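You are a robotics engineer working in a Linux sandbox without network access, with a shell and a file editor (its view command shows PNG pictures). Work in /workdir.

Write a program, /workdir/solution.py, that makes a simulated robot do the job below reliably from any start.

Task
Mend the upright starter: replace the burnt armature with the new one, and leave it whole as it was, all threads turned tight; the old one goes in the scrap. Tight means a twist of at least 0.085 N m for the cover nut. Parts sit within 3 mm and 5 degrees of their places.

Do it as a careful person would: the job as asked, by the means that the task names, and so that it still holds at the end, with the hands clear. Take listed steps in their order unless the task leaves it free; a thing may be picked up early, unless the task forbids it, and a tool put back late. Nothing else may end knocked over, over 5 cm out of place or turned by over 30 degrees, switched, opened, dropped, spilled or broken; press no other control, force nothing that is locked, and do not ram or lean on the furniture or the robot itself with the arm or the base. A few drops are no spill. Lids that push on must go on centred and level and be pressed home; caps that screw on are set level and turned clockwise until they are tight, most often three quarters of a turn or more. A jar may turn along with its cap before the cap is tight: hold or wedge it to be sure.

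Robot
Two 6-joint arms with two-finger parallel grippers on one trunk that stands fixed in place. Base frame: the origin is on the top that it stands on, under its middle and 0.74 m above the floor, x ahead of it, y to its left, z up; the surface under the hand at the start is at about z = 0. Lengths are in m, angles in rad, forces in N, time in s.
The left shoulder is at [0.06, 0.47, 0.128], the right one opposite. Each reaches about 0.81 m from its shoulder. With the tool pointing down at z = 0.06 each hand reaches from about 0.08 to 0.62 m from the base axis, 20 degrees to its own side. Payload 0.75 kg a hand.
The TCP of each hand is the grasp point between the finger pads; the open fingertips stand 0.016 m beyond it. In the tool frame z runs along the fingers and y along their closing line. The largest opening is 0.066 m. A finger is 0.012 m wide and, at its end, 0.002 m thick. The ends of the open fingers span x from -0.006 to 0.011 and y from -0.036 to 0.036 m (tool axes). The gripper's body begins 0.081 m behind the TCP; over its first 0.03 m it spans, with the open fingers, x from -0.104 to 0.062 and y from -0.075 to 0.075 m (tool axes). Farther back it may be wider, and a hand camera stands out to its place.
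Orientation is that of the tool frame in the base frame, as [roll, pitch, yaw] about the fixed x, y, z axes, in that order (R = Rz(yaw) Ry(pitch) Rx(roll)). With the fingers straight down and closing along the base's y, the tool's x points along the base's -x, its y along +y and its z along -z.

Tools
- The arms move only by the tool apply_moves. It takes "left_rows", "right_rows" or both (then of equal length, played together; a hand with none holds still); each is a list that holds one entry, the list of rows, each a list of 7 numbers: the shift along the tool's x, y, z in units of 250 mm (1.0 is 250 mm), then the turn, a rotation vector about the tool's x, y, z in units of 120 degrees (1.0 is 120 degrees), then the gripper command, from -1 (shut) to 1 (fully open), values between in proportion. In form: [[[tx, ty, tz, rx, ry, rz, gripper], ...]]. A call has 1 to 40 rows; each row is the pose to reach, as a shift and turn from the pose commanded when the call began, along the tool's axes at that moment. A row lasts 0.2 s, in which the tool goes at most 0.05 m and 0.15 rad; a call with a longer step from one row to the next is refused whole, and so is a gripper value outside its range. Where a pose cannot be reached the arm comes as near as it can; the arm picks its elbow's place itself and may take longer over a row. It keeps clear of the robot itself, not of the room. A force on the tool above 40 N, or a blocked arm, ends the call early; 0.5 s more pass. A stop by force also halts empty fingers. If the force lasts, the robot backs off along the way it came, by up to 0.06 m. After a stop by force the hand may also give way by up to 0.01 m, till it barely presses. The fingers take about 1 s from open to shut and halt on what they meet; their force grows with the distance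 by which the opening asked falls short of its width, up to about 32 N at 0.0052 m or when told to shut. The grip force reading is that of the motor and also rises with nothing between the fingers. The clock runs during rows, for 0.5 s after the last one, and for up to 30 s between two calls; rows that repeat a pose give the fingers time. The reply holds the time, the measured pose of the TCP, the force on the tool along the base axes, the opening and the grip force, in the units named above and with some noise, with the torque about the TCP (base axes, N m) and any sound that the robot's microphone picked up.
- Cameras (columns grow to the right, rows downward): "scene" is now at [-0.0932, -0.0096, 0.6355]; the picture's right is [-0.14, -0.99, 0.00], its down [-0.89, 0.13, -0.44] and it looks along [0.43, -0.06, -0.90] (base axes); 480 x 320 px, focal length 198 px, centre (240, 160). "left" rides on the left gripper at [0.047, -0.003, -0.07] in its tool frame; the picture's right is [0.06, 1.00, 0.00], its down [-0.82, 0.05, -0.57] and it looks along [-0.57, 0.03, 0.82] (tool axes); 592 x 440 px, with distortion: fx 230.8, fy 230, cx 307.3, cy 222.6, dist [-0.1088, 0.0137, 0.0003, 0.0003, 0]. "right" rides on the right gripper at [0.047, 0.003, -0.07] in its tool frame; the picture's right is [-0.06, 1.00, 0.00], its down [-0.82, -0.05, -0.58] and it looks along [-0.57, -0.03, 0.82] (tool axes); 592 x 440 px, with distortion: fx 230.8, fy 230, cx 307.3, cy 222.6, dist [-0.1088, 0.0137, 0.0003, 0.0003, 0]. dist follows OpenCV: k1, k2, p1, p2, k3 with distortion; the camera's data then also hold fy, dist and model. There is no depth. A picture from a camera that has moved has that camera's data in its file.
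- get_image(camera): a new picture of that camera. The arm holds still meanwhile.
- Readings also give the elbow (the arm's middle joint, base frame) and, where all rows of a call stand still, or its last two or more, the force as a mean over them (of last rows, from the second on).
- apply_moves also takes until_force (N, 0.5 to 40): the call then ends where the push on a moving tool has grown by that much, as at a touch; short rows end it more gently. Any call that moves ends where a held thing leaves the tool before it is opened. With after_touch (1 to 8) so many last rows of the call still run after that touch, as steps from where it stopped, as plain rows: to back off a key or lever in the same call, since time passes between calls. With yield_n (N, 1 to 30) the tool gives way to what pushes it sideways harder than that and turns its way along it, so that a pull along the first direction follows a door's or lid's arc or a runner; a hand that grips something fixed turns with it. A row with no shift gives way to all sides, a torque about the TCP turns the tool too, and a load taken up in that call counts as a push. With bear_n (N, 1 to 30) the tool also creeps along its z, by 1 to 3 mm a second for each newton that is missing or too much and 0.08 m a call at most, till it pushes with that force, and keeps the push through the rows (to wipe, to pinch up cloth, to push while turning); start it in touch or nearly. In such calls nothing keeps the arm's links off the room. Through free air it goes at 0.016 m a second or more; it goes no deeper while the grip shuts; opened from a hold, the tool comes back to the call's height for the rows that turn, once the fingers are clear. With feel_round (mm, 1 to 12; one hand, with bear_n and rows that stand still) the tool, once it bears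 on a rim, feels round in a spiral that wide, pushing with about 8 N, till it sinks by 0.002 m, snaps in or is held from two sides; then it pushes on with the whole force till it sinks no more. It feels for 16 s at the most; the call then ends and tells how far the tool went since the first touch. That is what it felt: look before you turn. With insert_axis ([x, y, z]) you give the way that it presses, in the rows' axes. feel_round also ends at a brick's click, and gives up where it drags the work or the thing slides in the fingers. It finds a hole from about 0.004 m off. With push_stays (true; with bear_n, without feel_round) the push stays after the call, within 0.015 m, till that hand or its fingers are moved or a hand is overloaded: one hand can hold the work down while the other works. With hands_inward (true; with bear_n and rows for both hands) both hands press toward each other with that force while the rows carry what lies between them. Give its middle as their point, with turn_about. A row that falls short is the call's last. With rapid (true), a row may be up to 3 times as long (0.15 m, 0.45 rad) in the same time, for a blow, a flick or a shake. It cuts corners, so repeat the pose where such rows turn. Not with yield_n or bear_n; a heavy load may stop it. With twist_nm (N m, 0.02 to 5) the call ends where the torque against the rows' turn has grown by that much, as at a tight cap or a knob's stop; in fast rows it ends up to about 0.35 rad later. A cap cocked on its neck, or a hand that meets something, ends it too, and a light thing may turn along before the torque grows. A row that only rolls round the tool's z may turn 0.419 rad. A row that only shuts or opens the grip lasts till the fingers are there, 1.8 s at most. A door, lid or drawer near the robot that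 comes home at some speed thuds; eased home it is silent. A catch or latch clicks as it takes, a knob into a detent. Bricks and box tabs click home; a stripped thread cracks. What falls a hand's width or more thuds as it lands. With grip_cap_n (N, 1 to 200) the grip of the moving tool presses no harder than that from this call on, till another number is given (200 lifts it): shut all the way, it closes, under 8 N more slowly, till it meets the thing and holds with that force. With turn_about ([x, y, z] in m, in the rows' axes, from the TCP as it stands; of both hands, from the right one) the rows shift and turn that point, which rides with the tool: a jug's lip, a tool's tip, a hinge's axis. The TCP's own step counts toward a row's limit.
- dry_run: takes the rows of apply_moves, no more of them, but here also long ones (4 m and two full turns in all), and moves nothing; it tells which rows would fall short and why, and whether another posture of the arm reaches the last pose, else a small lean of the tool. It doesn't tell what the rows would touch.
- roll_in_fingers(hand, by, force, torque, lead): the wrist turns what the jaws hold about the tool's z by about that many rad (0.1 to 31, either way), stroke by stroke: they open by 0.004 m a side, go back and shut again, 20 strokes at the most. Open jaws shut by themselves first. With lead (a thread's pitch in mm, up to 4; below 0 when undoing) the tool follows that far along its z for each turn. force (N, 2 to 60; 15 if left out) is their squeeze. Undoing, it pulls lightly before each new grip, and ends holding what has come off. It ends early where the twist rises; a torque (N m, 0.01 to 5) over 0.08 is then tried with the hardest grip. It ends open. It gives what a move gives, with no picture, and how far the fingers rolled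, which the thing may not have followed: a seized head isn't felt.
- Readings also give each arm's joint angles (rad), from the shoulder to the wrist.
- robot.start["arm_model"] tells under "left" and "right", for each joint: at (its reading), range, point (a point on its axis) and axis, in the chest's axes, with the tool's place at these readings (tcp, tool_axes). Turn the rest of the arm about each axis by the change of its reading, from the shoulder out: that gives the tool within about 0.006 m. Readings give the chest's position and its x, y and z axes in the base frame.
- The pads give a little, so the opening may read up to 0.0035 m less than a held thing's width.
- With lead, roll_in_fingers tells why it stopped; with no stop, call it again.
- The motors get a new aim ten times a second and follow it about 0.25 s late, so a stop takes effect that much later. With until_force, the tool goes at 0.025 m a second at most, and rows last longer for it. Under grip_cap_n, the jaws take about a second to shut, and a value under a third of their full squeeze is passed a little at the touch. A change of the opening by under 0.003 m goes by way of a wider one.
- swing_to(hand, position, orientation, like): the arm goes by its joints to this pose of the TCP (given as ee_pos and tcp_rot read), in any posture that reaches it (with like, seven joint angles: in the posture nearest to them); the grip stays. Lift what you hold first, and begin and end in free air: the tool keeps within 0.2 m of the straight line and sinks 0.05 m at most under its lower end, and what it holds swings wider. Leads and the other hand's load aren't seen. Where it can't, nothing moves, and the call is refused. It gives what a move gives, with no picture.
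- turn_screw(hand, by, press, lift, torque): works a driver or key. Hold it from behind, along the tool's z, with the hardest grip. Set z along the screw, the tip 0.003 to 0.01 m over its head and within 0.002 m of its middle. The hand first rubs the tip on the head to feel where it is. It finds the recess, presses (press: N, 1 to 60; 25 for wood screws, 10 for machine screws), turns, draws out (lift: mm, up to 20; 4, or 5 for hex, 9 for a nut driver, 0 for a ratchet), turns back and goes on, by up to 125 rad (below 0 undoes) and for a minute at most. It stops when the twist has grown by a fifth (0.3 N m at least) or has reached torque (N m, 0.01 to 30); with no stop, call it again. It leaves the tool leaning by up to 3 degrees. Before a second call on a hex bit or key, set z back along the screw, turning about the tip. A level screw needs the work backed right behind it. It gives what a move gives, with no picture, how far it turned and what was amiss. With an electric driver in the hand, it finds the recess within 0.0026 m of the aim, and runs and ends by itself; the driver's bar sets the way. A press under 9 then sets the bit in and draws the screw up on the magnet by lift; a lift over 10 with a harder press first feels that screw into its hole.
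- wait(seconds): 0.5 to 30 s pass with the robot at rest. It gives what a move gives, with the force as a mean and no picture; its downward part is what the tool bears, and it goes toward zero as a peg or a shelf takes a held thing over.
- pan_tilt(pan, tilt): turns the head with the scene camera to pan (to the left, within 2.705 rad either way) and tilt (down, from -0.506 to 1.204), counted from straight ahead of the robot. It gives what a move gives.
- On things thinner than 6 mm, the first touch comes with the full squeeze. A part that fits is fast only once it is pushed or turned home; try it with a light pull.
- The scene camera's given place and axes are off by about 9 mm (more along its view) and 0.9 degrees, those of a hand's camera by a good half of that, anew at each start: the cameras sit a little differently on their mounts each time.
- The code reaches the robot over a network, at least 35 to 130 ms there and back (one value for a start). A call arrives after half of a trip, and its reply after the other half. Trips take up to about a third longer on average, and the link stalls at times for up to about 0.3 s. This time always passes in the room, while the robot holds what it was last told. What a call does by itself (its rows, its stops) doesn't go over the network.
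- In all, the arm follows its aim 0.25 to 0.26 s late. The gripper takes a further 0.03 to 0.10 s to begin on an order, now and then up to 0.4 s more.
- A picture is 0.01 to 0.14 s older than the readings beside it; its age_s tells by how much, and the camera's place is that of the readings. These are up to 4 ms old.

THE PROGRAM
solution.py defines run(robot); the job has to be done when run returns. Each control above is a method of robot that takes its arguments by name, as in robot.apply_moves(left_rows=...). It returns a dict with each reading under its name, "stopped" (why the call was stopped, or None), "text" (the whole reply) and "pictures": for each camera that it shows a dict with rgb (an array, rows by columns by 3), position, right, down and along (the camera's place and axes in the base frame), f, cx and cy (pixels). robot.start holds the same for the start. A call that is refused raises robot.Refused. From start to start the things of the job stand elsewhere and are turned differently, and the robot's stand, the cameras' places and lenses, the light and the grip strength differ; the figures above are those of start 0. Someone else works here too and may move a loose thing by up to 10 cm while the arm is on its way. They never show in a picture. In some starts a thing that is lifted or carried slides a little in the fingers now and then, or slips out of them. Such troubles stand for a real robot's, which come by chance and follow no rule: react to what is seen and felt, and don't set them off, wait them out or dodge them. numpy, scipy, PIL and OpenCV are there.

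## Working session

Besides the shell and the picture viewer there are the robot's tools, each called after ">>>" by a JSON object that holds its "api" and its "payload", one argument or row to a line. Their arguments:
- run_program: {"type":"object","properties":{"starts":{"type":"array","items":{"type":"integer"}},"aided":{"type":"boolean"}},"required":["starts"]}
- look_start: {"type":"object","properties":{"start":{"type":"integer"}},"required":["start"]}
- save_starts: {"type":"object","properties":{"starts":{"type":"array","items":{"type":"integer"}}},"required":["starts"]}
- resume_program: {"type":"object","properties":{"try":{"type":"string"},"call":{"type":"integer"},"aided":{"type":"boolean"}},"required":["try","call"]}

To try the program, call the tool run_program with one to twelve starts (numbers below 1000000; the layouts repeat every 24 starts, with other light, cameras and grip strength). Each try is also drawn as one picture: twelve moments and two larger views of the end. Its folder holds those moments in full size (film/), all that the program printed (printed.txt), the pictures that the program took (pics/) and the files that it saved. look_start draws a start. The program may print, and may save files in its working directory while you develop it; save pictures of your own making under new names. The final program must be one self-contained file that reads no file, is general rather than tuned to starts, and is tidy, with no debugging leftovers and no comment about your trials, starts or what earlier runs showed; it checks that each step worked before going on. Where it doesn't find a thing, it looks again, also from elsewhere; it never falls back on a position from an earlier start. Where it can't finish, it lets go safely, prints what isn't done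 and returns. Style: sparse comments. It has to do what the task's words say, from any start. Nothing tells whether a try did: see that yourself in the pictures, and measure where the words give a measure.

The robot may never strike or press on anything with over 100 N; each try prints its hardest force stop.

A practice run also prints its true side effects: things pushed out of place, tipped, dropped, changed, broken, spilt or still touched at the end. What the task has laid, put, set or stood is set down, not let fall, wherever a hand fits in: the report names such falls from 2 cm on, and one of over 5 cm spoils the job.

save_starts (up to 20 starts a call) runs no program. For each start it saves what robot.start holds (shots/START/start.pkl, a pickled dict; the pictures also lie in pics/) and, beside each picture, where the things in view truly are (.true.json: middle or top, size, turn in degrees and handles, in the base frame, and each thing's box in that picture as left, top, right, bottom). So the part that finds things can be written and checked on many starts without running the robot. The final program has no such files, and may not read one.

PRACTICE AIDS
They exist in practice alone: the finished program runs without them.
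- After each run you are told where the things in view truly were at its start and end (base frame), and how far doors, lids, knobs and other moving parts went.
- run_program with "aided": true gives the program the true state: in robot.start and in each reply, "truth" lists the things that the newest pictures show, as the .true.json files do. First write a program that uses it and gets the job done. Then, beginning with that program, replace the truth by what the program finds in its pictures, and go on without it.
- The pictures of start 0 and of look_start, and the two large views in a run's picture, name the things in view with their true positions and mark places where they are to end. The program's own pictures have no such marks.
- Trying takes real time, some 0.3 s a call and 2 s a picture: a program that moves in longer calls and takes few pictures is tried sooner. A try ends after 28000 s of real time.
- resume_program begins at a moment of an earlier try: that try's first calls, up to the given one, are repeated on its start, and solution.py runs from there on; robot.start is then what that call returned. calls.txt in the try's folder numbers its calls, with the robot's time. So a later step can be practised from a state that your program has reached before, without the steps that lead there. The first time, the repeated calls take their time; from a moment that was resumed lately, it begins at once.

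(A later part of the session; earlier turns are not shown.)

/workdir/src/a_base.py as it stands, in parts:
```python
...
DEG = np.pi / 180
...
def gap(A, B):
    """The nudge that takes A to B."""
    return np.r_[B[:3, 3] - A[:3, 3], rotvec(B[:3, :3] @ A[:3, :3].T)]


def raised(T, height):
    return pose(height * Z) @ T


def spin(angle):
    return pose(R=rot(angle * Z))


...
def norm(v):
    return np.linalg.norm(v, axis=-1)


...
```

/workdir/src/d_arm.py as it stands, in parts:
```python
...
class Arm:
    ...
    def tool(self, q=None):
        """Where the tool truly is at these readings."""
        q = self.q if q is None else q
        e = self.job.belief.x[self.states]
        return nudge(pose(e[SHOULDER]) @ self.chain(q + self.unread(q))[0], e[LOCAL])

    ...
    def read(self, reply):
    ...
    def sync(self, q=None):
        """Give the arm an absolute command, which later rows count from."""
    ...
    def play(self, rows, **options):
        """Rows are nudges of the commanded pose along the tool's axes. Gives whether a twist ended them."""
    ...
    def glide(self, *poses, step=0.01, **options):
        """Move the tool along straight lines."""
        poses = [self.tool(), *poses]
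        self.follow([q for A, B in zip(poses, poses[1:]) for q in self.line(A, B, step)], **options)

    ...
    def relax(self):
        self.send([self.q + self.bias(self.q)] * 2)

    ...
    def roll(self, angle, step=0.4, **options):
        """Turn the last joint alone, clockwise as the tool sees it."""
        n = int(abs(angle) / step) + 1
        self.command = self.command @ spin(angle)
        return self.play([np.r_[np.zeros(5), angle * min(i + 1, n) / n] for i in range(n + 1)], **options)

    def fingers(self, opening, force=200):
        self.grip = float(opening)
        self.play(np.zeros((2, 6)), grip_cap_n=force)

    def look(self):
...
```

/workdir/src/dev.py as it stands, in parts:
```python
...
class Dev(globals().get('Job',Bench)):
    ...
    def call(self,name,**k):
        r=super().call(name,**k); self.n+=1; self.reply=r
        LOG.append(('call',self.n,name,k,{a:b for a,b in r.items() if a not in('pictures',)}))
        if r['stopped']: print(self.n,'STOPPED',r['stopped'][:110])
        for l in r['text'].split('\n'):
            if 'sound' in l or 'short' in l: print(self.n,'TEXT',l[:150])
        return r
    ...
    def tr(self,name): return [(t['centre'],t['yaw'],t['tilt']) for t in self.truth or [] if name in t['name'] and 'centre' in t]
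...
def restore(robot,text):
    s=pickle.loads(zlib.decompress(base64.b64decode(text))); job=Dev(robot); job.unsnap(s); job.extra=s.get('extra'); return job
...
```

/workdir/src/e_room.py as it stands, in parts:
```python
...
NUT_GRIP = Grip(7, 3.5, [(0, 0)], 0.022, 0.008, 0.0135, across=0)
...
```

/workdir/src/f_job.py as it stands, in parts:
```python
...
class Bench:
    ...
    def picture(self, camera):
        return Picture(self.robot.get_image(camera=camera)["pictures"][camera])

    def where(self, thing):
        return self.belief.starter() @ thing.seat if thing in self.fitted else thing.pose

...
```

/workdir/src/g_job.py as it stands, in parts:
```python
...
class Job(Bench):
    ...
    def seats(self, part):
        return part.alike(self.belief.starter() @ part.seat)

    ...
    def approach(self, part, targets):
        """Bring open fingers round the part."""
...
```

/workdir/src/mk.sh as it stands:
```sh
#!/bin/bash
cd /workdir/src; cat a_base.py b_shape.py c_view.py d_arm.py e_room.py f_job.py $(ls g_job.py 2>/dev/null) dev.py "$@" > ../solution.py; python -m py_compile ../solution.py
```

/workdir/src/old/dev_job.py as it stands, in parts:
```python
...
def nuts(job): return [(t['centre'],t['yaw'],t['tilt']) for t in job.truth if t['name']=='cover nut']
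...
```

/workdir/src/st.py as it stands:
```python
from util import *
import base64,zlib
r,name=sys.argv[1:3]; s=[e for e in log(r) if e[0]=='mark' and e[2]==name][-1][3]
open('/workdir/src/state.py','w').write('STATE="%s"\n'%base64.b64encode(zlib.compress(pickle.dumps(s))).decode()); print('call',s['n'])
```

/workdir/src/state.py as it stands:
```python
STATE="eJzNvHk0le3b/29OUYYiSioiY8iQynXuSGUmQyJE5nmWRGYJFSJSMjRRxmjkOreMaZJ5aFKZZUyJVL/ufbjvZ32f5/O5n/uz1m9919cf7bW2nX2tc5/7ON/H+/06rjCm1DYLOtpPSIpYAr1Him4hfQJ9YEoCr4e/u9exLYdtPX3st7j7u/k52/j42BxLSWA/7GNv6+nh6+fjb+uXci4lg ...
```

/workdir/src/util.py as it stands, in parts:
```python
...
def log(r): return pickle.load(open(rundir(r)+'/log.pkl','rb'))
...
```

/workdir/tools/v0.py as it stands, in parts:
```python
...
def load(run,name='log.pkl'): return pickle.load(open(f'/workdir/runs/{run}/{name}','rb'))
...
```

>>> {"api": "resume_program", "payload": {
  "try": "013_start0",
  "call": 429,
  "aided": true
}}

```text
start 0: the program ran to its end; ended at 1245 s after 206 calls; force stops 0; side effects: st nut0 is still touched; picture: runs/015_start0/film.png
truly, at the start (base frame, m): starter housing middle [0.208, 0.123, 0.079], turned -69.0 degrees; starter can middle [0.208, 0.123, 0.086], turned -69.0 degrees; new armature middle [0.35, 0.058, 0.018], turned 170.0 degrees; brush plate middle [0.208, 0.123, 0.118], turned -69.0 degrees; starter end cover middle [0.208, 0.123, 0.134], turned -69.0 degrees; cover nut middle [0.196, 0.155, 0.152], turned -69.0 degrees; cover nut middle [0.221, 0.09, 0.152], turned -69.0 degrees; scrap top [0.275, -0.336, 0.004], turned -81.0 degrees; armature block middle [0.193, -0.132, 0.02], turned -69.0 degrees; starter leaflet middle [0.48, 0.024, 0.133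], turned -89.0 degrees; pressure plate middle [0.363, 0.435, 0.032], turned -80.0 degrees; steel plate middle [0.223, 0.435, 0.021], turned -94.0 degrees; scrap tray middle [0.275, -0.336, 0.018], turned -81.0 degrees; ribbed plate rest middle [0.293, 0.505, 0.01], turned -90.0 degrees
truly, at the end (base frame, m): starter housing middle [0.208, 0.123, 0.079], turned -69.0 degrees; starter can middle [0.207, 0.124, 0.086], turned -70.0 degrees; brush plate middle [0.208, 0.124, 0.118], turned -69.0 degrees; starter end cover middle [0.209, 0.123, 0.135], turned -70.0 degrees; cover nut middle [0.196, 0.156, 0.154], turned 99.0 degrees; cover nut middle [0.22, 0.09, 0.152], turned 7.0 degrees; burnt armature middle [0.271, -0.344, 0.022], turned -4.0 degrees; scrap top [0.275, -0.337, 0.004], turned -81.0 degrees; steel plate middle [0.223, 0.435, 0.021], turned -94.0 degrees; starter leaflet middle [0.48, 0.024, 0.133], turned -89.0 degrees; armature block middle [0.193, -0.132, 0.02], turned -69.0 degrees; pressure plate middle [0.363, 0.435, 0.032], turned -80.0 degrees; scrap tray middle [0.275, -0.337, 0.018], turned -81.0 degrees; ribbed plate rest middle [0.293, 0.505, 0.01], turned -90.0 degrees; steel plate middle [0.223, 0.575, 0.021], turned -83.0 degrees
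one
470 STOPPED stopped in row 3 (left hand): the torque grew by the amount asked; the commanded pose is now the measured one
486 free 1.0:0.06/8/10.4 3.3:0.03/4/10.4 5.1:0.07/8/10.1 7.2:0.13/8/10.1 9.1:0.18/8/10.1 11.0:0.22/9/10.1 13.2:0.26/6/10.1 14.6:0.28/18/10.4 16.3:0.37/22/10.4 18.7:0.33/16/10.4 20.6:0.33/18/10.7 23.1:0.32/9/11.0
False 85.14933304069447 0.16
488 STOPPED stopped in row 14 (left hand): the torque grew by the amount asked; the commanded pose is now the measured one
True 113.58211207150424 0.09
495 rise 1.4:0.30/11/10.4 3.0:0.38/19/10.4 5.0:0.37/18/10.7 6.9:0.37/19/10.7 9.3:0.30/13/10.7 11.2:0.29/15/11.0
496 MARK a t 1055.8
497 back -1.9:-0.02/-1/11.0
498 again 1.0:0.34/16/11.0
regrip 2 0.0099
533 more 1.6:0.18/10/9.9 4.0:0.17/3/10.1 5.5:0.24/12/10.1 7.4:0.30/14/10.1 9.5:0.25/12/10.1 11.5:0.27/12/10.4 13.4:0.26/14/10.4 15.2:0.26/17/10.4 17.3:0.25/16/10.4 19.3:0.31/16/10.7 21.5:0.22/12/10.4 23.6:0.20/11/10.4 25.5:0.31/12/10.4 27.2:0.36/17/10.4 29.3:0.39/16/10.4 32.0:0.18/5/9.6 33.4:0.19/15/9.6 35.6:0.21/15/9.3 37.6:0.21/15/9.0 39.3:0.23/19/8.7 41.5:0.23/18/8.7 43.9:0.23/11/8.4 45.5:0.25/18/8.4 47.7:0.22/16/8.4 49.9:0.17/13/7.8
regrip 2 0.0101
567 more 1.7:0.16/7/10.1 3.8:0.12/5/10.1 5.7:0.24/7/10.1 7.4:0.21/12/10.1 9.4:0.27/12/10.1 11.0:0.32/19/10.4 13.2:0.29/16/10.4 15.2:0.27/16/10.4 17.4:0.26/12/10.7 19.3:0.30/14/10.7 20.8:0.30/21/10.7 24.0:0.16/2/10.4 25.4:0.20/12/10.4 27.3:0.26/14/10.4 29.7:0.16/7/9.9 31.8:0.16/7/9.6 33.8:0.14/7/9.3 35.6:0.17/10/9.0 37.5:0.18/12/9.0 39.5:0.22/13/8.7 41.6:0.17/12/8.4 43.2:0.18/19/8.4 45.7:0.18/12/8.1 47.8:0.20/11/8.1 49.3:0.19/19/7.5
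regrip 2 0.0099
601 more 1.9:0.15/3/9.9 3.6:0.23/7/9.9 5.5:0.23/11/10.1 7.6:0.25/9/10.1 9.7:0.23/8/10.1 11.7:0.23/7/10.4 13.5:0.26/11/10.4 15.9:0.24/6/10.4 17.3:0.28/16/10.4 19.3:0.27/14/10.7 21.1:0.25/19/10.7 23.4:0.18/13/10.4 25.8:0.23/9/10.1 27.8:0.18/8/9.9 29.7:0.15/9/9.6 32.0:0.13/6/9.3 33.8:0.16/8/9.0 35.9:0.15/8/8.7 37.3:0.18/18/8.4 39.1:0.18/22/8.4 41.8:0.18/11/8.1 43.8:0.18/12/7.8 45.3:0.21/22/7.8 47.7:0.16/14/7.5 49.6:0.18/16/7.0
regrip 2 0.0099
635 more 1.8:0.14/5/9.9 4.0:0.14/3/9.9 5.8:0.15/6/10.1 7.7:0.22/8/9.9 9.6:0.24/10/10.1 11.6:0.21/10/10.1 13.4:0.30/14/10.1 15.2:0.26/17/10.4 17.2:0.25/16/10.4 19.7:0.19/7/9.9 21.8:0.20/8/9.9 23.5:0.13/11/9.6 25.9:0.11/5/9.0 27.7:0.12/9/8.7 29.6:0.16/11/8.4 31.5:0.16/13/8.1 33.8:0.12/8/8.1 35.7:0.11/12/7.8 37.7:0.16/10/7.5 39.8:0.14/9/7.5 41.7:0.16/12/7.2 43.5:0.21/16/7.0 45.7:0.16/13/6.7 47.6:0.23/16/6.4 49.4:0.29/20/6.4
```

```bash
cd /workdir/src; cat > t18.py <<'E'
from util import *
for r in sys.argv[1:]:
  L=log(r); print(r)
  for e in L:
    if e[0]=='call' and e[1]<490:
        k,R=e[3],e[4]; rows=np.array(k.get('left_rows',[[[0]*7]])[0])
        if e[2]!='apply_moves' or 'twist_nm' in k or 'grip_cap_n' in k and rows[-1,6]<-.9: print(e[1],e[2][:5],len(rows),'%.0f'%(rows[-1,5]*120),k.get('twist_nm',''),np.array(R['left_ee_pos'])*1e3,'%.0f'%(R['left_joint angles'][6]*57.3),R['left_opening'],R['left_finger_force'],R['left_torque'][2],R['left_ft_force'],'STOP'*bool(R['stopped']))
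E
python t18.py 014 015; head -3 ../runs/015*/printed.txt | cut -c1-150
```

```text
014
435 apply 2 0  [187.6 148.  167.9] 150 0.0113 32.4 -0.07 [0.4, 0.4, 0.1] 
438 apply 2 0  [187.7 147.5 168. ] 130 0.0113 31.6 0.11 [0.5, -2.0, -0.7] 
441 apply 2 0  [187.3 147.1 168.2] 110 0.0099 32.1 0.11 [1.0, -4.5, 1.0] 
442 apply 13 260 0.08 [188.3 147.3 167.4] -150 0.0099 32.2 0.15 [0.7, -2.8, 0.2] 
445 apply 2 0  [187.9 148.4 167.5] 149 0.0101 31.9 -0.04 [1.0, -1.8, -0.5] 
446 apply 15 300 0.08 [187.1 148.1 167.2] -149 0.0101 31.5 0.18 [0.3, -1.6, -1.1] 
449 apply 2 0  [187.7 147.9 167.4] 150 0.0101 31.6 -0.09 [0.5, 0.8, 0.4] 
450 apply 15 300 0.08 [187.7 147.6 166.9] -150 0.0101 31.8 0.17 [-0.9, 0.9, -0.8] 
458 apply 2 0  [187.8 147.8 166.4] 149 0.0101 31.6 -0.04 [-0.5, 1.4, -0.1] 
459 apply 15 299 0.08 [187.5 147.7 165.7] -149 0.0101 32.3 0.14 [0.0, -0.6, 0.1] 
462 apply 2 0  [187.6 147.8 166.2] 150 0.0101 31.6 -0.1 [0.7, -0.6, -0.6] 
463 apply 15 300 0.08 [187.5 147.7 165.6] -149 0.0101 32.3 0.12 [0.0, -1.5, -0.2] 
468 apply 2 0  [187.9 147.4 165.2] 149 0.0099 31.8 -0.07 [2.9, -3.7, 0.5] 
469 apply 15 299 0.08 [188.  147.4 164.6] -149 0.0099 32.1 0.22 [0.6, -1.2, 0.8] 
472 apply 2 0  [188.  147.6 165. ] 149 0.0101 32.0 -0.07 [-1.0, 1.0, 0.0] 
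485 apply 39 85 0.04 [187.9 147.6 164.9] 41 0.0101 32.0 0.16 [0.7, -0.6, 0.9] 
486 apply 39 85 0.04 [188.  147.7 164.8] -44 0.0101 32.1 0.2 [0.2, -3.0, 0.5] 
487 apply 39 85 0.04 [188.  147.6 164.9] -129 0.0101 31.9 0.16 [0.2, -0.3, -1.0] 
015
435 apply 2 0  [187.7 147.6 168. ] 150 0.0113 32.1 -0.02 [1.1, -1.0, -0.1] 
438 apply 2 0  [187.8 147.8 168. ] 131 0.0113 31.9 0.11 [-0.3, -0.8, 0.2] 
441 apply 2 0  [187.8 148.  168.1] 110 0.0101 31.8 0.13 [1.2, -0.7, 0.7] 
442 apply 13 260 0.08 [187.4 147.7 167.2] -150 0.0101 32.8 0.1 [0.5, 0.5, 0.3] 
445 apply 2 0  [187.6 147.6 167.6] 150 0.0099 31.8 0.03 [0.6, -0.8, 1.2] 
446 apply 15 300 0.08 [187.8 147.6 167.2] -149 0.0099 32.1 0.16 [-0.4, -1.4, 0.3] 
449 apply 2 0  [187.7 148.  167.5] 149 0.0101 32.2 -0.12 [-1.0, 4.2, 0.0] 
450 apply 15 299 0.08 [187.4 147.6 167.2] -89 0.0101 31.7 -0.13 [-0.1, 0.1, 0.0] STOP
451 swing 1 0  [187.4 147.7 167.2] -89 0.0101 31.7 0.03 [-0.9, 1.5, 0.1] 
454 apply 2 0  [187.6 146.9 167.3] 150 0.0099 32.3 -0.04 [2.2, -0.4, 0.3] 
455 apply 15 300 0.08 [186.6 147.7 167.2] 61 0.0101 31.5 -0.16 [0.7, 0.4, 0.9] STOP
456 swing 1 0  [186.6 147.6 167.2] 61 0.0101 31.5 0.03 [-0.2, 1.1, 0.2] 
462 apply 2 0  [187.9 148.4 166.8] 149 0.0116 31.6 0.0 [-0.3, 1.7, -0.6] 
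465 apply 2 0  [187.7 147.7 166.9] 130 0.0101 31.5 0.09 [1.2, -1.1, 0.7] 
466 apply 14 280 0.08 [190.8 145.  166.5] -150 0.0096 32.4 0.25 [4.0, -9.2, 0.1] 
469 apply 2 0  [187.5 148.3 166.6] 149 0.0107 31.9 -0.14 [0.0, 1.7, -0.1] 
470 apply 15 299 0.08 [187.8 148.5 166.6] 133 0.0107 32.3 -0.08 [-0.4, 1.1, 0.0] STOP
471 swing 1 0  [187.7 148.5 166.6] 134 0.0104 32.1 0.18 [-1.8, 1.0, -0.2] 
474 apply 2 0  [187.8 148.9 166.8] 149 0.0107 31.8 -0.11 [-0.9, 1.2, -0.3] 
487 apply 39 85 0.04 [188.2 147.4 167.3] 41 0.0113 31.6 0.16 [0.9, -3.0, 0.1] 
488 apply 39 85 0.04 [187.1 148.3 167.3] 13 0.0104 31.9 0.04 [0.1, -0.6, 1.3] STOP
489 swing 1 0  [187.  148.3 167.3] 13 0.0101 32.1 0.09 [-0.4, 1.6, -0.1] 
431 learn 0.54 m 2 [ 0.28  0.06 -0.16] [0.05 0.03 0.  ]
433   round cover nut l z 168.7 err [ 0.3 -0.2 -0.8] [ 0.   0.  -0.1] F [1.1, -1.7, -0.6] Tz -0.03 op 0.0215
450 STOPPED stopped in row 12 (left hand): the torque grew by the amount asked; the commanded pose is now the measured one
```

```bash
cd /workdir/src; cat > t19.py <<'E'
from util import *
import re,collections
C=collections.Counter()
for r in ('013_start0','013_start2','013_start14','015'):
  for e in log(r):
    if e[0]=='call':
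        for l in e[4]['text'].split('\n'): C[re.sub(r'-?[\d.]+','#',l)[:140]]+=1
for k,v in C.items(): print(v,k)
L=log('013_start0')
for e in L:
    if e[0]=='pic' and e[1] in(338,340,402,425,429,431,509): print(e[1],[t for t in e[4] if 'nut' in t['name']])
E
python t19.py
```

```text
1524 t: #
1524 left_ee_pos: [#, #, #]
1524 left_tcp_rot: [#, #, #]
1524 left_ft_force: [#, #, #]
1524 left_torque: [#, #, #]
1524 left_opening: #
1524 left_finger_force: #
1524 left_joint angles: [#, #, #, #, #, #, #]
1524 left_elbow: [#, #, #]
1524 right_ee_pos: [#, #, #]
1524 right_tcp_rot: [#, #, #]
1524 right_ft_force: [#, #, #]
1524 right_torque: [#, #, #]
1524 right_opening: #
1524 right_finger_force: #
1524 right_joint angles: [#, #, #, #, #, #, #]
1524 right_elbow: [#, #, #]
1524 chest position: [#, #, #]
1524 chest axes: [[#, #, #], [#, #, #], [#, #, #]]
1524 head pan, tilt: [#, #]
1077 left joints allow a turn about the tool's z of: [#, #]
427 right joints allow a turn about the tool's z of: [#, #]
632 left_mean force: [#, #, #]
632 right_mean force: [#, #, #]
10 stopped in row # (left hand): the torque grew by the amount asked; the commanded pose is now the measured one
1 stopped in row # (right hand): the torque grew by the amount asked; the commanded pose is now the measured one
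1 heard: thud
338 [{'name': 'cover nut', 'centre': [0.08, 0.138, 0.007], 'size': [0.014, 0.014, 0.014], 'yaw': 149.0, 'tilt': 0, 'foot_top_z': [0.0, 0.014]}, {'name': 'cover nut', 'centre': [0.221, 0.09, 0.157], 'size': [0.014, 0.014, 0.014], 'yaw': 171.0, 'tilt': 0, 'foot_top_z': [0.15, 0.164]}]
340 [{'name': 'cover nut', 'centre': [0.08, 0.138, 0.007], 'size': [0.014, 0.014, 0.014], 'yaw': 149.0, 'tilt': 0, 'foot_top_z': [0.0, 0.014]}, {'name': 'cover nut', 'centre': [0.221, 0.09, 0.157], 'size': [0.014, 0.014, 0.014], 'yaw': 171.0, 'tilt': 0, 'foot_top_z': [0.15, 0.164]}]
402 [{'name': 'cover nut', 'centre': [0.08, 0.138, 0.007], 'size': [0.014, 0.014, 0.014], 'yaw': 149.0, 'tilt': 0, 'foot_top_z': [0.0, 0.014]}, {'name': 'cover nut', 'centre': [0.221, 0.09, 0.152], 'size': [0.014, 0.014, 0.014], 'yaw': 4.0, 'tilt': 0, 'foot_top_z': [0.145, 0.159]}]
425 [{'name': 'cover nut', 'centre': [0.196, 0.156, 0.157], 'size': [0.014, 0.014, 0.014], 'yaw': 126.0, 'tilt': 0, 'foot_top_z': [0.15, 0.164]}, {'name': 'cover nut', 'centre': [0.221, 0.09, 0.152], 'size': [0.014, 0.014, 0.014], 'yaw': 4.0, 'tilt': 0, 'foot_top_z': [0.145, 0.159]}]
429 [{'name': 'cover nut', 'centre': [0.196, 0.156, 0.157], 'size': [0.014, 0.014, 0.014], 'yaw': 130.0, 'tilt': 0, 'foot_top_z': [0.15, 0.164]}, {'name': 'cover nut', 'centre': [0.221, 0.09, 0.152], 'size': [0.014, 0.014, 0.014], 'yaw': 4.0, 'tilt': 0, 'foot_top_z': [0.145, 0.159]}]
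431 [{'name': 'cover nut', 'centre': [0.196, 0.156, 0.157], 'size': [0.014, 0.014, 0.014], 'yaw': 130.0, 'tilt': 0, 'foot_top_z': [0.15, 0.164]}, {'name': 'cover nut', 'centre': [0.221, 0.09, 0.152], 'size': [0.014, 0.014, 0.014], 'yaw': 4.0, 'tilt': 0, 'foot_top_z': [0.145, 0.159]}]
509 [{'name': 'cover nut', 'centre': [0.196, 0.156, 0.152], 'size': [0.014, 0.014, 0.014], 'yaw': 165.0, 'tilt': 0, 'foot_top_z': [0.145, 0.159]}, {'name': 'cover nut', 'centre': [0.221, 0.09, 0.152], 'size': [0.014, 0.014, 0.014], 'yaw': 7.0, 'tilt': 0, 'foot_top_z': [0.145, 0.159]}]
```

```bash
cd /workdir/src; sed -i "s/if 'sound' in l or 'short' in l/if 'heard' in l or 'short' in l/" dev.py; sed -n '448,458p' ../runs/015*/calls.txt | cut -c1-120; cat > e10.py <<'E'
def main(robot):
    job=restore(robot,STATE); nut=job.nuts[1]; arm=job.arms[0]
    for a in job.arms: a.q=None; a.read(robot.start)
    arm.grip=0; arm.sync()
    def see(tag):
        p=arm.look(); print(job.n,tag,job.tr('nut'),job.tr('cover')[:1],job.tr('can'),job.tr('plate')[:1],'q6 %.0f'%(arm.q[5]/DEG),gap(job.where(nut),arm.tool()@NUT_GRIP.holds[0])*np.repeat([1e3,57.3],3))
    def steps(n,d,tag):
        out=[]; q0=arm.q[5]
        for i in range(n):
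            arm.command=arm.command@spin(d*DEG); arm.play([np.r_[np.zeros(5),d*DEG]]*4)
            out.append('%.1f:%.2f/%.1f'%(arm.sign*(arm.q[5]-q0)/DEG,arm.twist,arm.opening*1e3))
            if arm.opening>0.0108: break
        print(job.n,tag,' '.join(out))
    see('held'); steps(10,3,'on'); see('held'); arm.relax(); steps(10,-3,'back'); see('held'); steps(20,3,'on'); arm.relax()
    arm.fingers(.022); see('open'); arm.glide(raised(arm.tool(),.02)); see('up')
    T=arm.tool(); c=job.where(nut)[:3,3]
    arm.roll(-arm.sign*arm.q[5]); see('up2')
E
./mk.sh state.py e10.py
```

```text
448 969.0 s apply_moves
449 970.2 s apply_moves
450 975.1 s apply_moves
451 975.9 s swing_to
452 977.1 s apply_moves
453 980.1 s apply_moves
454 981.5 s apply_moves
455 984.2 s apply_moves
456 985.0 s swing_to
457 986.2 s apply_moves
458 987.9 s apply_moves
```

>>> {"api": "resume_program", "payload": {
  "try": "015_start0",
  "call": 456,
  "aided": true
}}

```text
start 0: the program ran to its end; ended at 1049 s after 52 calls; force stops 0; side effects: none; picture: runs/016_start0/film.png
truly, at the start (base frame, m): starter housing middle [0.208, 0.123, 0.079], turned -69.0 degrees; starter can middle [0.208, 0.123, 0.086], turned -69.0 degrees; new armature middle [0.35, 0.058, 0.018], turned 170.0 degrees; brush plate middle [0.208, 0.123, 0.118], turned -69.0 degrees; starter end cover middle [0.208, 0.123, 0.134], turned -69.0 degrees; cover nut middle [0.196, 0.155, 0.152], turned -69.0 degrees; cover nut middle [0.221, 0.09, 0.152], turned -69.0 degrees; scrap top [0.275, -0.336, 0.004], turned -81.0 degrees; armature block middle [0.193, -0.132, 0.02], turned -69.0 degrees; starter leaflet middle [0.48, 0.024, 0.133], turned -89.0 degrees; pressure plate middle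 [0.363, 0.435, 0.032], turned -80.0 degrees; steel plate middle [0.223, 0.435, 0.021], turned -94.0 degrees; scrap tray middle [0.275, -0.336, 0.018], turned -81.0 degrees; ribbed plate rest middle [0.293, 0.505, 0.01], turned -90.0 degrees
truly, at the end (base frame, m): starter housing middle [0.208, 0.123, 0.079], turned -69.0 degrees; starter can middle [0.208, 0.124, 0.086], turned -69.0 degrees; brush plate middle [0.208, 0.124, 0.119], turned -69.0 degrees; starter end cover middle [0.209, 0.123, 0.135], turned -69.0 degrees; cover nut middle [0.196, 0.156, 0.155], turned -94.0 degrees; cover nut middle [0.221, 0.09, 0.152], turned 6.0 degrees; burnt armature middle [0.271, -0.344, 0.022], turned -4.0 degrees; scrap top [0.275, -0.337, 0.004], turned -81.0 degrees; steel plate middle [0.223, 0.435, 0.021], turned -94.0 degrees; starter leaflet middle [0.48, 0.024, 0.133], turned -89.0 degrees; armature block middle [0.193, -0.132, 0.02], turned -69.0 degrees; pressure plate middle [0.363, 0.435, 0.032], turned -80.0 degrees; scrap tray middle [0.275, -0.337, 0.018], turned -81.0 degrees; ribbed plate rest middle [0.293, 0.505, 0.01], turned -90.0 degrees; steel plate middle [0.223, 0.575, 0.021], turned -83.0 degrees
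431 held [([0.196, 0.156, 0.155], -35.0, 0)] [([0.209, 0.123, 0.135], -69.0, 3)] [([0.208, 0.123, 0.086], -69.0, 0)] [([0.208, 0.124, 0.119], -69.0, 2)] q6 61 [-0.97 -0.29 -1.17  0.27 -0.   60.86]
441 on 2.4:0.26/10.1 5.0:0.36/10.4 8.3:0.15/10.4 11.5:0.17/10.4 14.3:0.18/10.4 17.5:0.16/10.4 20.7:0.14/10.4 23.8:0.15/10.1 26.3:0.20/10.1 29.9:0.15/10.1
442 held [([0.196, 0.156, 0.155], -63.0, 0)] [([0.209, 0.123, 0.135], -69.0, 3)] [([0.208, 0.123, 0.086], -69.0, 0)] [([0.208, 0.124, 0.119], -69.0, 2)] q6 31 [-1.22  0.58 -1.09  0.4   0.06 30.98]
453 back -2.7:-0.07/9.9 -5.9:-0.09/9.9 -9.0:-0.16/9.9 -12.0:0.00/9.9 -14.9:-0.08/9.9 -17.9:-0.10/9.9 -20.9:-0.11/9.9 -23.8:-0.13/9.9 -26.7:-0.08/9.9 -29.8:-0.10/9.9
454 held [([0.196, 0.156, 0.155], -38.0, 0)] [([0.209, 0.123, 0.135], -68.0, 3)] [([0.208, 0.123, 0.086], -69.0, 0)] [([0.208, 0.124, 0.119], -69.0, 2)] q6 61 [-1.86  0.02 -1.03  0.32 -0.13 60.58]
474 on 2.3:0.12/9.9 5.5:0.07/9.9 8.6:0.09/9.9 11.5:0.15/9.9 14.5:0.14/9.9 17.5:0.11/9.9 20.2:0.15/9.9 23.4:0.14/9.9 26.4:0.12/9.9 29.4:0.11/9.9 32.6:0.14/9.9 35.3:0.15/9.9 38.4:0.18/9.9 41.4:0.19/9.9 44.7:0.16/10.1 47.0:0.17/10.1 50.5:0.16/10.1 53.3:0.16/10.1 56.4:0.14/10.1 59.7:0.09/10.1
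477 open [([0.196, 0.156, 0.155], -94.0, 0), ([0.221, 0.09, 0.152], 6.0, 0)] [([0.209, 0.123, 0.135], -69.0, 3)] [([0.208, 0.124, 0.086], -69.0, 0)] [([0.208, 0.124, 0.119], -69.0, 2)] q6 1 [-0.94  2.46 -1.06  0.76  0.24  1.25]
479 up [([0.196, 0.156, 0.155], -94.0, 0), ([0.221, 0.09, 0.152], 6.0, 0)] [([0.209, 0.123, 0.135], -69.0, 3)] [([0.208, 0.124, 0.086], -69.0, 0)] [([0.208, 0.124, 0.119], -69.0, 2)] q6 1 [-1.98  4.11 19.15  0.78  0.31  1.27]
481 up2 [([0.196, 0.156, 0.155], -94.0, 0), ([0.221, 0.09, 0.152], 6.0, 0)] [([0.209, 0.123, 0.135], -69.0, 3)] [([0.208, 0.124, 0.086], -69.0, 0)] [([0.208, 0.124, 0.119], -69.0, 2)] q6 0 [-2.09  4.23 19.42  0.84  0.29  0.35]
```

```bash
cd /workdir/src; cat > t19.py <<'E'
from util import *
for r,n0 in (('013_start0',310),('013_start2',420),('014',0),('015',0)):
  print(r)
  for e in log(r):
    if e[0]=='pic' and e[1]>=n0: print(e[1],[(t['name'][-5:],t['centre'][2],t['tilt']) for t in e[4] if t['name'] in('cover nut','starter end cover','brush plate','starter can','starter housing')])
    if e[0]=='call' and 'heard' in e[4]['text']: print(e[1],'THUD')
E
python t19.py; python util.py 016 2 2.5 200,130,420,330 479 481
```

```text
013_start0
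310 [('using', 0.079, 0), ('r can', 0.086, 0), ('plate', 0.118, 0), ('cover', 0.134, 0), ('r nut', 0.007, 0), ('r nut', 0.007, 0)]
314 [('using', 0.079, 0), ('r can', 0.086, 0), ('plate', 0.118, 0), ('cover', 0.134, 0), ('r nut', 0.007, 0), ('r nut', 0.007, 0)]
316 [('using', 0.079, 0), ('r can', 0.086, 0), ('plate', 0.118, 0), ('cover', 0.134, 0), ('r nut', 0.007, 0), ('r nut', 0.007, 0)]
323 [('using', 0.079, 0), ('r can', 0.086, 0), ('plate', 0.118, 0), ('cover', 0.134, 0), ('r nut', 0.007, 0), ('r nut', 0.039, 1)]
325 [('using', 0.079, 0), ('r can', 0.086, 0), ('plate', 0.118, 0), ('cover', 0.134, 0), ('r nut', 0.007, 0), ('r nut', 0.173, 1)]
327 [('using', 0.079, 0), ('r can', 0.086, 0), ('plate', 0.118, 0), ('cover', 0.134, 0), ('r nut', 0.007, 0), ('r nut', 0.166, 1)]
334 [('using', 0.079, 0), ('r can', 0.086, 0), ('plate', 0.118, 0), ('cover', 0.134, 0), ('r nut', 0.007, 0), ('r nut', 0.157, 0)]
338 [('using', 0.079, 0), ('r can', 0.086, 0), ('plate', 0.118, 0), ('cover', 0.134, 0), ('r nut', 0.007, 0), ('r nut', 0.157, 0)]
340 [('using', 0.079, 0), ('r can', 0.086, 0), ('plate', 0.118, 0), ('cover', 0.134, 0), ('r nut', 0.007, 0), ('r nut', 0.157, 0)]
402 [('using', 0.079, 0), ('r can', 0.086, 0), ('plate', 0.118, 0), ('cover', 0.136, 4), ('r nut', 0.007, 0), ('r nut', 0.152, 0)]
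405 [('using', 0.079, 0), ('r can', 0.086, 0), ('plate', 0.118, 0), ('cover', 0.136, 4), ('r nut', 0.007, 0)]
412 [('using', 0.079, 0), ('r can', 0.086, 0), ('plate', 0.118, 0), ('cover', 0.136, 4), ('r nut', 0.042, 0)]
414 [('using', 0.079, 0), ('r can', 0.086, 0), ('plate', 0.118, 0), ('cover', 0.136, 4), ('r nut', 0.171, 1), ('r nut', 0.152, 0)]
416 [('using', 0.079, 0), ('r can', 0.086, 0), ('plate', 0.118, 0), ('cover', 0.136, 4), ('r nut', 0.166, 1), ('r nut', 0.152, 0)]
425 [('using', 0.079, 0), ('r can', 0.086, 0), ('plate', 0.118, 0), ('cover', 0.136, 4), ('r nut', 0.157, 0), ('r nut', 0.152, 0)]
429 [('using', 0.079, 0), ('r can', 0.086, 0), ('plate', 0.118, 1), ('cover', 0.136, 4), ('r nut', 0.157, 0), ('r nut', 0.152, 0)]
431 [('using', 0.079, 0), ('r can', 0.086, 0), ('plate', 0.118, 1), ('cover', 0.136, 4), ('r nut', 0.157, 0), ('r nut', 0.152, 0)]
509 [('using', 0.079, 0), ('r can', 0.086, 0), ('plate', 0.118, 0), ('cover', 0.134, 0), ('r nut', 0.152, 0), ('r nut', 0.152, 0)]
013_start2
423 [('using', 0.079, 0), ('r can', 0.086, 0), ('plate', 0.118, 0), ('cover', 0.134, 1), ('r nut', 0.007, 0), ('r nut', 0.007, 0)]
427 [('using', 0.079, 0), ('r can', 0.086, 0), ('plate', 0.118, 0), ('cover', 0.134, 0), ('r nut', 0.007, 0), ('r nut', 0.007, 0)]
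429 [('using', 0.079, 0), ('r can', 0.086, 0), ('plate', 0.118, 0), ('cover', 0.134, 0), ('r nut', 0.007, 0), ('r nut', 0.007, 0)]
438 [('using', 0.079, 0), ('r can', 0.086, 0), ('plate', 0.118, 0), ('cover', 0.134, 0), ('r nut', 0.041, 0), ('r nut', 0.007, 0)]
440 [('using', 0.079, 0), ('r can', 0.086, 0), ('plate', 0.118, 0), ('cover', 0.134, 0), ('r nut', 0.174, 0), ('r nut', 0.007, 0)]
442 [('using', 0.079, 0), ('r can', 0.086, 0), ('plate', 0.118, 0), ('cover', 0.134, 0), ('r nut', 0.168, 0), ('r nut', 0.007, 0)]
455 [('using', 0.079, 0), ('r can', 0.086, 0), ('plate', 0.118, 0), ('cover', 0.134, 0), ('r nut', 0.157, 0), ('r nut', 0.007, 0)]
459 [('using', 0.079, 0), ('r can', 0.086, 0), ('plate', 0.118, 0), ('cover', 0.134, 0), ('r nut', 0.157, 0), ('r nut', 0.007, 0)]
461 [('using', 0.079, 0), ('r can', 0.086, 0), ('plate', 0.118, 0), ('cover', 0.134, 0), ('r nut', 0.157, 0), ('r nut', 0.007, 0)]
542 [('using', 0.079, 0), ('r can', 0.086, 0), ('plate', 0.118, 0), ('cover', 0.137, 7), ('r nut', 0.151, 0), ('r nut', 0.007, 0)]
545 [('using', 0.079, 0), ('r can', 0.086, 0), ('plate', 0.118, 0), ('cover', 0.137, 7), ('r nut', 0.151, 0), ('r nut', 0.007, 0)]
557 [('using', 0.079, 0), ('r can', 0.086, 0), ('plate', 0.118, 0), ('cover', 0.137, 7), ('r nut', 0.151, 0), ('r nut', 0.044, 0)]
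559 [('using', 0.079, 0), ('r can', 0.086, 0), ('plate', 0.118, 0), ('cover', 0.137, 7), ('r nut', 0.151, 0), ('r nut', 0.172, 1)]
561 [('using', 0.079, 0), ('r can', 0.086, 0), ('plate', 0.118, 0), ('cover', 0.137, 7), ('r nut', 0.151, 0), ('r nut', 0.168, 1)]
573 [('using', 0.079, 0), ('r can', 0.086, 0), ('plate', 0.118, 0), ('cover', 0.137, 7), ('r nut', 0.151, 0), ('r nut', 0.16, 2)]
577 [('using', 0.079, 0), ('r can', 0.086, 0), ('plate', 0.118, 0), ('cover', 0.137, 7), ('r nut', 0.151, 0), ('r nut', 0.159, 7)]
579 [('using', 0.079, 0), ('r can', 0.086, 0), ('plate', 0.118, 0), ('cover', 0.137, 7), ('r nut', 0.151, 0), ('r nut', 0.159, 7)]
681 THUD
014
431 [('using', 0.079, 0), ('r can', 0.086, 0), ('plate', 0.118, 1), ('cover', 0.136, 4), ('r nut', 0.157, 0), ('r nut', 0.152, 0)]
015
431 [('using', 0.079, 0), ('r can', 0.086, 0), ('plate', 0.118, 1), ('cover', 0.136, 4), ('r nut', 0.157, 0), ('r nut', 0.152, 0)]
```

```bash
cd /workdir/src; cat > moved.py <<'E'
from util import *
for r in sys.argv[1:]:
  for d in sorted(glob.glob(f'/workdir/runs/{r}*')):
    L=pickle.load(open(d+'/log.pkl','rb')); last={}; mark=''; print(d[-12:])
    for e in L:
        if e[0]=='mark': mark=e[2]
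        if e[0]=='pic':
            for t in e[4] or []:
                if t['name'] in('new armature','scrap tray','armature block','starter leaflet','starter housing') and 'centre' in t:
                    c=np.array(t['centre']); k=t['name']
                    if k in last and np.linalg.norm(c-last[k][0])>.0025 and not(k=='new armature' and max(c[2],last[k][0][2])>.025): print('  ',k,last[k][1],'->',e[1],mark,last[k][0],c,last[k][2],t['yaw'])
                    last[k]=(c,e[1],t['yaw'])
E
python moved.py 013 012 010 011
```

```text
s/013_start0
/013_start14
s/013_start2
   new armature 222 -> 226 install 5 [ 0.144 -0.057  0.018] [ 0.056 -0.114  0.018] 138.0 -75.0
s/012_start0
   new armature 50 -> 52 at new [0.351 0.057 0.019] [0.35  0.056 0.023] 178.0 -168.0
/012_start14
   new armature 44 -> 46 at new [ 0.389 -0.171  0.018] [ 0.391 -0.171  0.02 ] 177.0 178.0
   new armature 46 -> 48 at new [ 0.391 -0.171  0.02 ] [ 0.39  -0.169  0.025] 178.0 179.0
/012_start15
   new armature 45 -> 47 at new [0.111 0.075 0.018] [0.111 0.075 0.022] -127.0 -127.0
s/012_start2
s/010_start0
   starter leaflet 316 -> 319 at new [0.489 0.019 0.133] [0.515 0.019 0.133] -91.0 -96.0
   new armature 319 -> 322 at new [0.333 0.21  0.018] [0.36  0.197 0.018] -25.0 -25.0
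s/011_start0
```

```bash
cd /workdir/src; cat > t19.py <<'E'
from util import *
for r in ('013_start0','013_start2'):
  for e in log(r):
    if e[0]=='pic' and 180<e[1]<232: print(e[1],e[2],[(t['centre'],t['yaw']) for t in e[4] if t['name'] in('new armature',)])
E
python t19.py; grep -n "^20[5-9] \|^210" ../runs/013_start0/printed.txt | cut -c1-120; python util.py 013_start0 2 1 - 207 209
```

```text
182 left [([0.35, 0.058, 0.018], 170.0)]
185 right [([0.35, 0.058, 0.018], 170.0)]
191 right [([0.35, 0.058, 0.018], 170.0)]
193 right [([0.35, 0.058, 0.018], 170.0)]
204 right [([0.35, 0.058, 0.018], 170.0)]
207 left [([0.35, 0.058, 0.018], 170.0)]
209 left [([0.35, 0.058, 0.018], 170.0)]
215 left [([0.356, 0.09, 0.063], -151.0)]
217 left [([0.21, 0.123, 0.18], 111.0)]
219 left [([0.208, 0.123, 0.172], 111.0)]
189 left [([0.144, -0.057, 0.018], 138.0)]
191 left [([0.144, -0.057, 0.018], 138.0)]
200 left [([0.144, -0.057, 0.018], 138.0)]
204 right [([0.144, -0.057, 0.018], 138.0)]
211 right [([0.144, -0.057, 0.018], 138.0)]
213 right [([0.144, -0.057, 0.018], 138.0)]
222 right [([0.144, -0.057, 0.018], 138.0)]
226 right [([0.056, -0.114, 0.018], -75.0)]
228 right [([0.056, -0.114, 0.018], -75.0)]
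230 right [([0.056, -0.114, 0.018], -75.0)]
101:207 spot new armature 0.63 m 15 [-31.53 11.92 -2.11] [-0.27 0.04 14.91] 0.87
102:209 spot new armature 0.73 m 0 [ 0.19 -0.06 0.62] [ 0.23 -0.04 0.2 ] 0.90
103:210 round new armature l z 27.7 err [-0.1 0.3 0.7] [-0.1 0. -0.2] F [-1.9, 1.4, -0.3] Tz -0.18 op 0.0284
```

```bash
cd /workdir/src; python st.py 013_start0 "set_aside 3"; cat > e10.py <<'E'
def main(robot):
    job=restore(robot,STATE); nut=job.nuts[0]
    arm,hold=job.approach(nut,job.seats(nut))
    def yaw():
        job.picture('left'); return [t[1] for t in job.tr('nut') if t[0][1]<.12][0],job.tr('end cover')[0][2]
    def steps(n,d,tag):
        out=[]
        for i in range(n):
            arm.command=arm.command@spin(d*DEG); arm.play([np.r_[np.zeros(5),d*DEG]]*3); t=[arm.twist]
            for k in range(2): arm.play(np.zeros((1,6))); t.append(arm.twist)
            out.append('%.0f:%.2f/%.1f'%(arm.sign*(arm.q[5]-q0)/DEG,np.mean(t),arm.opening*1e3)+(' (%.0f %d)'%yaw() if i%2 else ''))
            if arm.opening>0.0106 or np.mean(t)>.33: break
        print(job.n,tag,' '.join(out))
    arm.fingers(0); q0=arm.q[5]; print(arm.opening,yaw())
    steps(24,-3,'back'); steps(40,3,'on'); arm.relax(); print(yaw()); steps(16,-3,'back')
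    for tw in (.04,.08,.12,.15,.18):
        s=arm.roll(70*DEG,step=.035,twist_nm=tw); print(tw,s,'%.0f'%(arm.sign*(arm.q[5]-q0)/DEG),arm.opening,yaw())
        if not s: break
        arm.roll(-3*DEG); arm.relax()
    arm.fingers(.022); print(yaw())
E
./mk.sh state.py e10.py
```

```text
call 35
```

>>> {"api": "resume_program", "payload": {
  "try": "013_start0",
  "call": 35,
  "aided": true
}}

```text
start 0: the program ran to its end; ended at 164 s after 45 calls; force stops 0; side effects: none; picture: runs/017_start0/film.png
truly, at the start (base frame, m): starter housing middle [0.208, 0.123, 0.079], turned -69.0 degrees; starter can middle [0.208, 0.123, 0.086], turned -69.0 degrees; new armature middle [0.35, 0.058, 0.018], turned 170.0 degrees; brush plate middle [0.208, 0.123, 0.118], turned -69.0 degrees; starter end cover middle [0.208, 0.123, 0.134], turned -69.0 degrees; cover nut middle [0.196, 0.155, 0.152], turned -69.0 degrees; cover nut middle [0.221, 0.09, 0.152], turned -69.0 degrees; scrap top [0.275, -0.336, 0.004], turned -81.0 degrees; armature block middle [0.193, -0.132, 0.02], turned -69.0 degrees; starter leaflet middle [0.48, 0.024, 0.133], turned -89.0 degrees; pressure plate middle [0.363, 0.435, 0.032], turned -80.0 degrees; steel plate middle [0.223, 0.435, 0.021], turned -94.0 degrees; scrap tray middle [0.275, -0.336, 0.018], turned -81.0 degrees; ribbed plate rest middle [0.293, 0.505, 0.01], turned -90.0 degrees
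truly, at the end (base frame, m): starter housing middle [0.208, 0.123, 0.079], turned -69.0 degrees; starter can middle [0.208, 0.123, 0.086], turned -69.0 degrees; new armature middle [0.35, 0.058, 0.018], turned 170.0 degrees; brush plate middle [0.208, 0.123, 0.118], turned -69.0 degrees; starter end cover middle [0.208, 0.123, 0.134], turned -69.0 degrees; cover nut middle [0.196, 0.155, 0.152], turned -69.0 degrees; cover nut middle [0.221, 0.09, 0.152], turned -108.0 degrees; scrap top [0.275, -0.336, 0.004], turned -81.0 degrees; armature block middle [0.193, -0.132, 0.02], turned -69.0 degrees; starter leaflet middle [0.48, 0.024, 0.133], turned -89.0 degrees; steel plate middle [0.223, 0.435, 0.021], turned -94.0 degrees; scrap tray middle [0.275, -0.336, 0.018], turned -81.0 degrees; pressure plate middle [0.363, 0.435, 0.032], turned -80.0 degrees; ribbed plate rest middle [0.293, 0.505, 0.01], turned -90.0 degrees
38 learn 0.79 m 1 [ 0.22  0.02 -0.49] [ 0.03 -0.02 -0.03]
40   round cover nut l z 164.4 err [-0.7 -0.1 -0.1] [-0.2 -0.2  0.1] F [1.1, -1.0, 0.1] Tz -0.13 op 0.0223
0.0116 (-69.0, 0)
45 back -2:-0.15/11.6
48 on -0:0.15/11.6
(-69.0, 0)
53 back -3:-0.14/11.6
54 STOPPED stopped in row 4 (left hand): the torque grew by the amount asked; the commanded pose is now the measured one
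0.04 True 2 0.0116 (-71.0, 0)
59 STOPPED stopped in row 28 (left hand): the torque grew by the amount asked; the commanded pose is now the measured one
0.08 True 53 0.0101 (-90.0, 0)
64 STOPPED stopped in row 7 (left hand): the torque grew by the amount asked; the commanded pose is now the measured one
0.12 True 62 0.0101 (-99.0, 0)
69 STOPPED stopped in row 9 (left hand): the torque grew by the amount asked; the commanded pose is now the measured one
0.15 True 75 0.0101 (-108.0, 0)
74 STOPPED stopped in row 17 (left hand): the torque grew by the amount asked; the commanded pose is now the measured one
0.18 True 103 0.0107 (-110.0, 0)
(-108.0, 0)
```

```bash
cd /workdir/src; cp -r /workdir/src /workdir/tmp/src_v1; python util.py 013_start0 3 1.6 160,40,440,300 91 163 182 204 207 259
```

```text
(no output)
```

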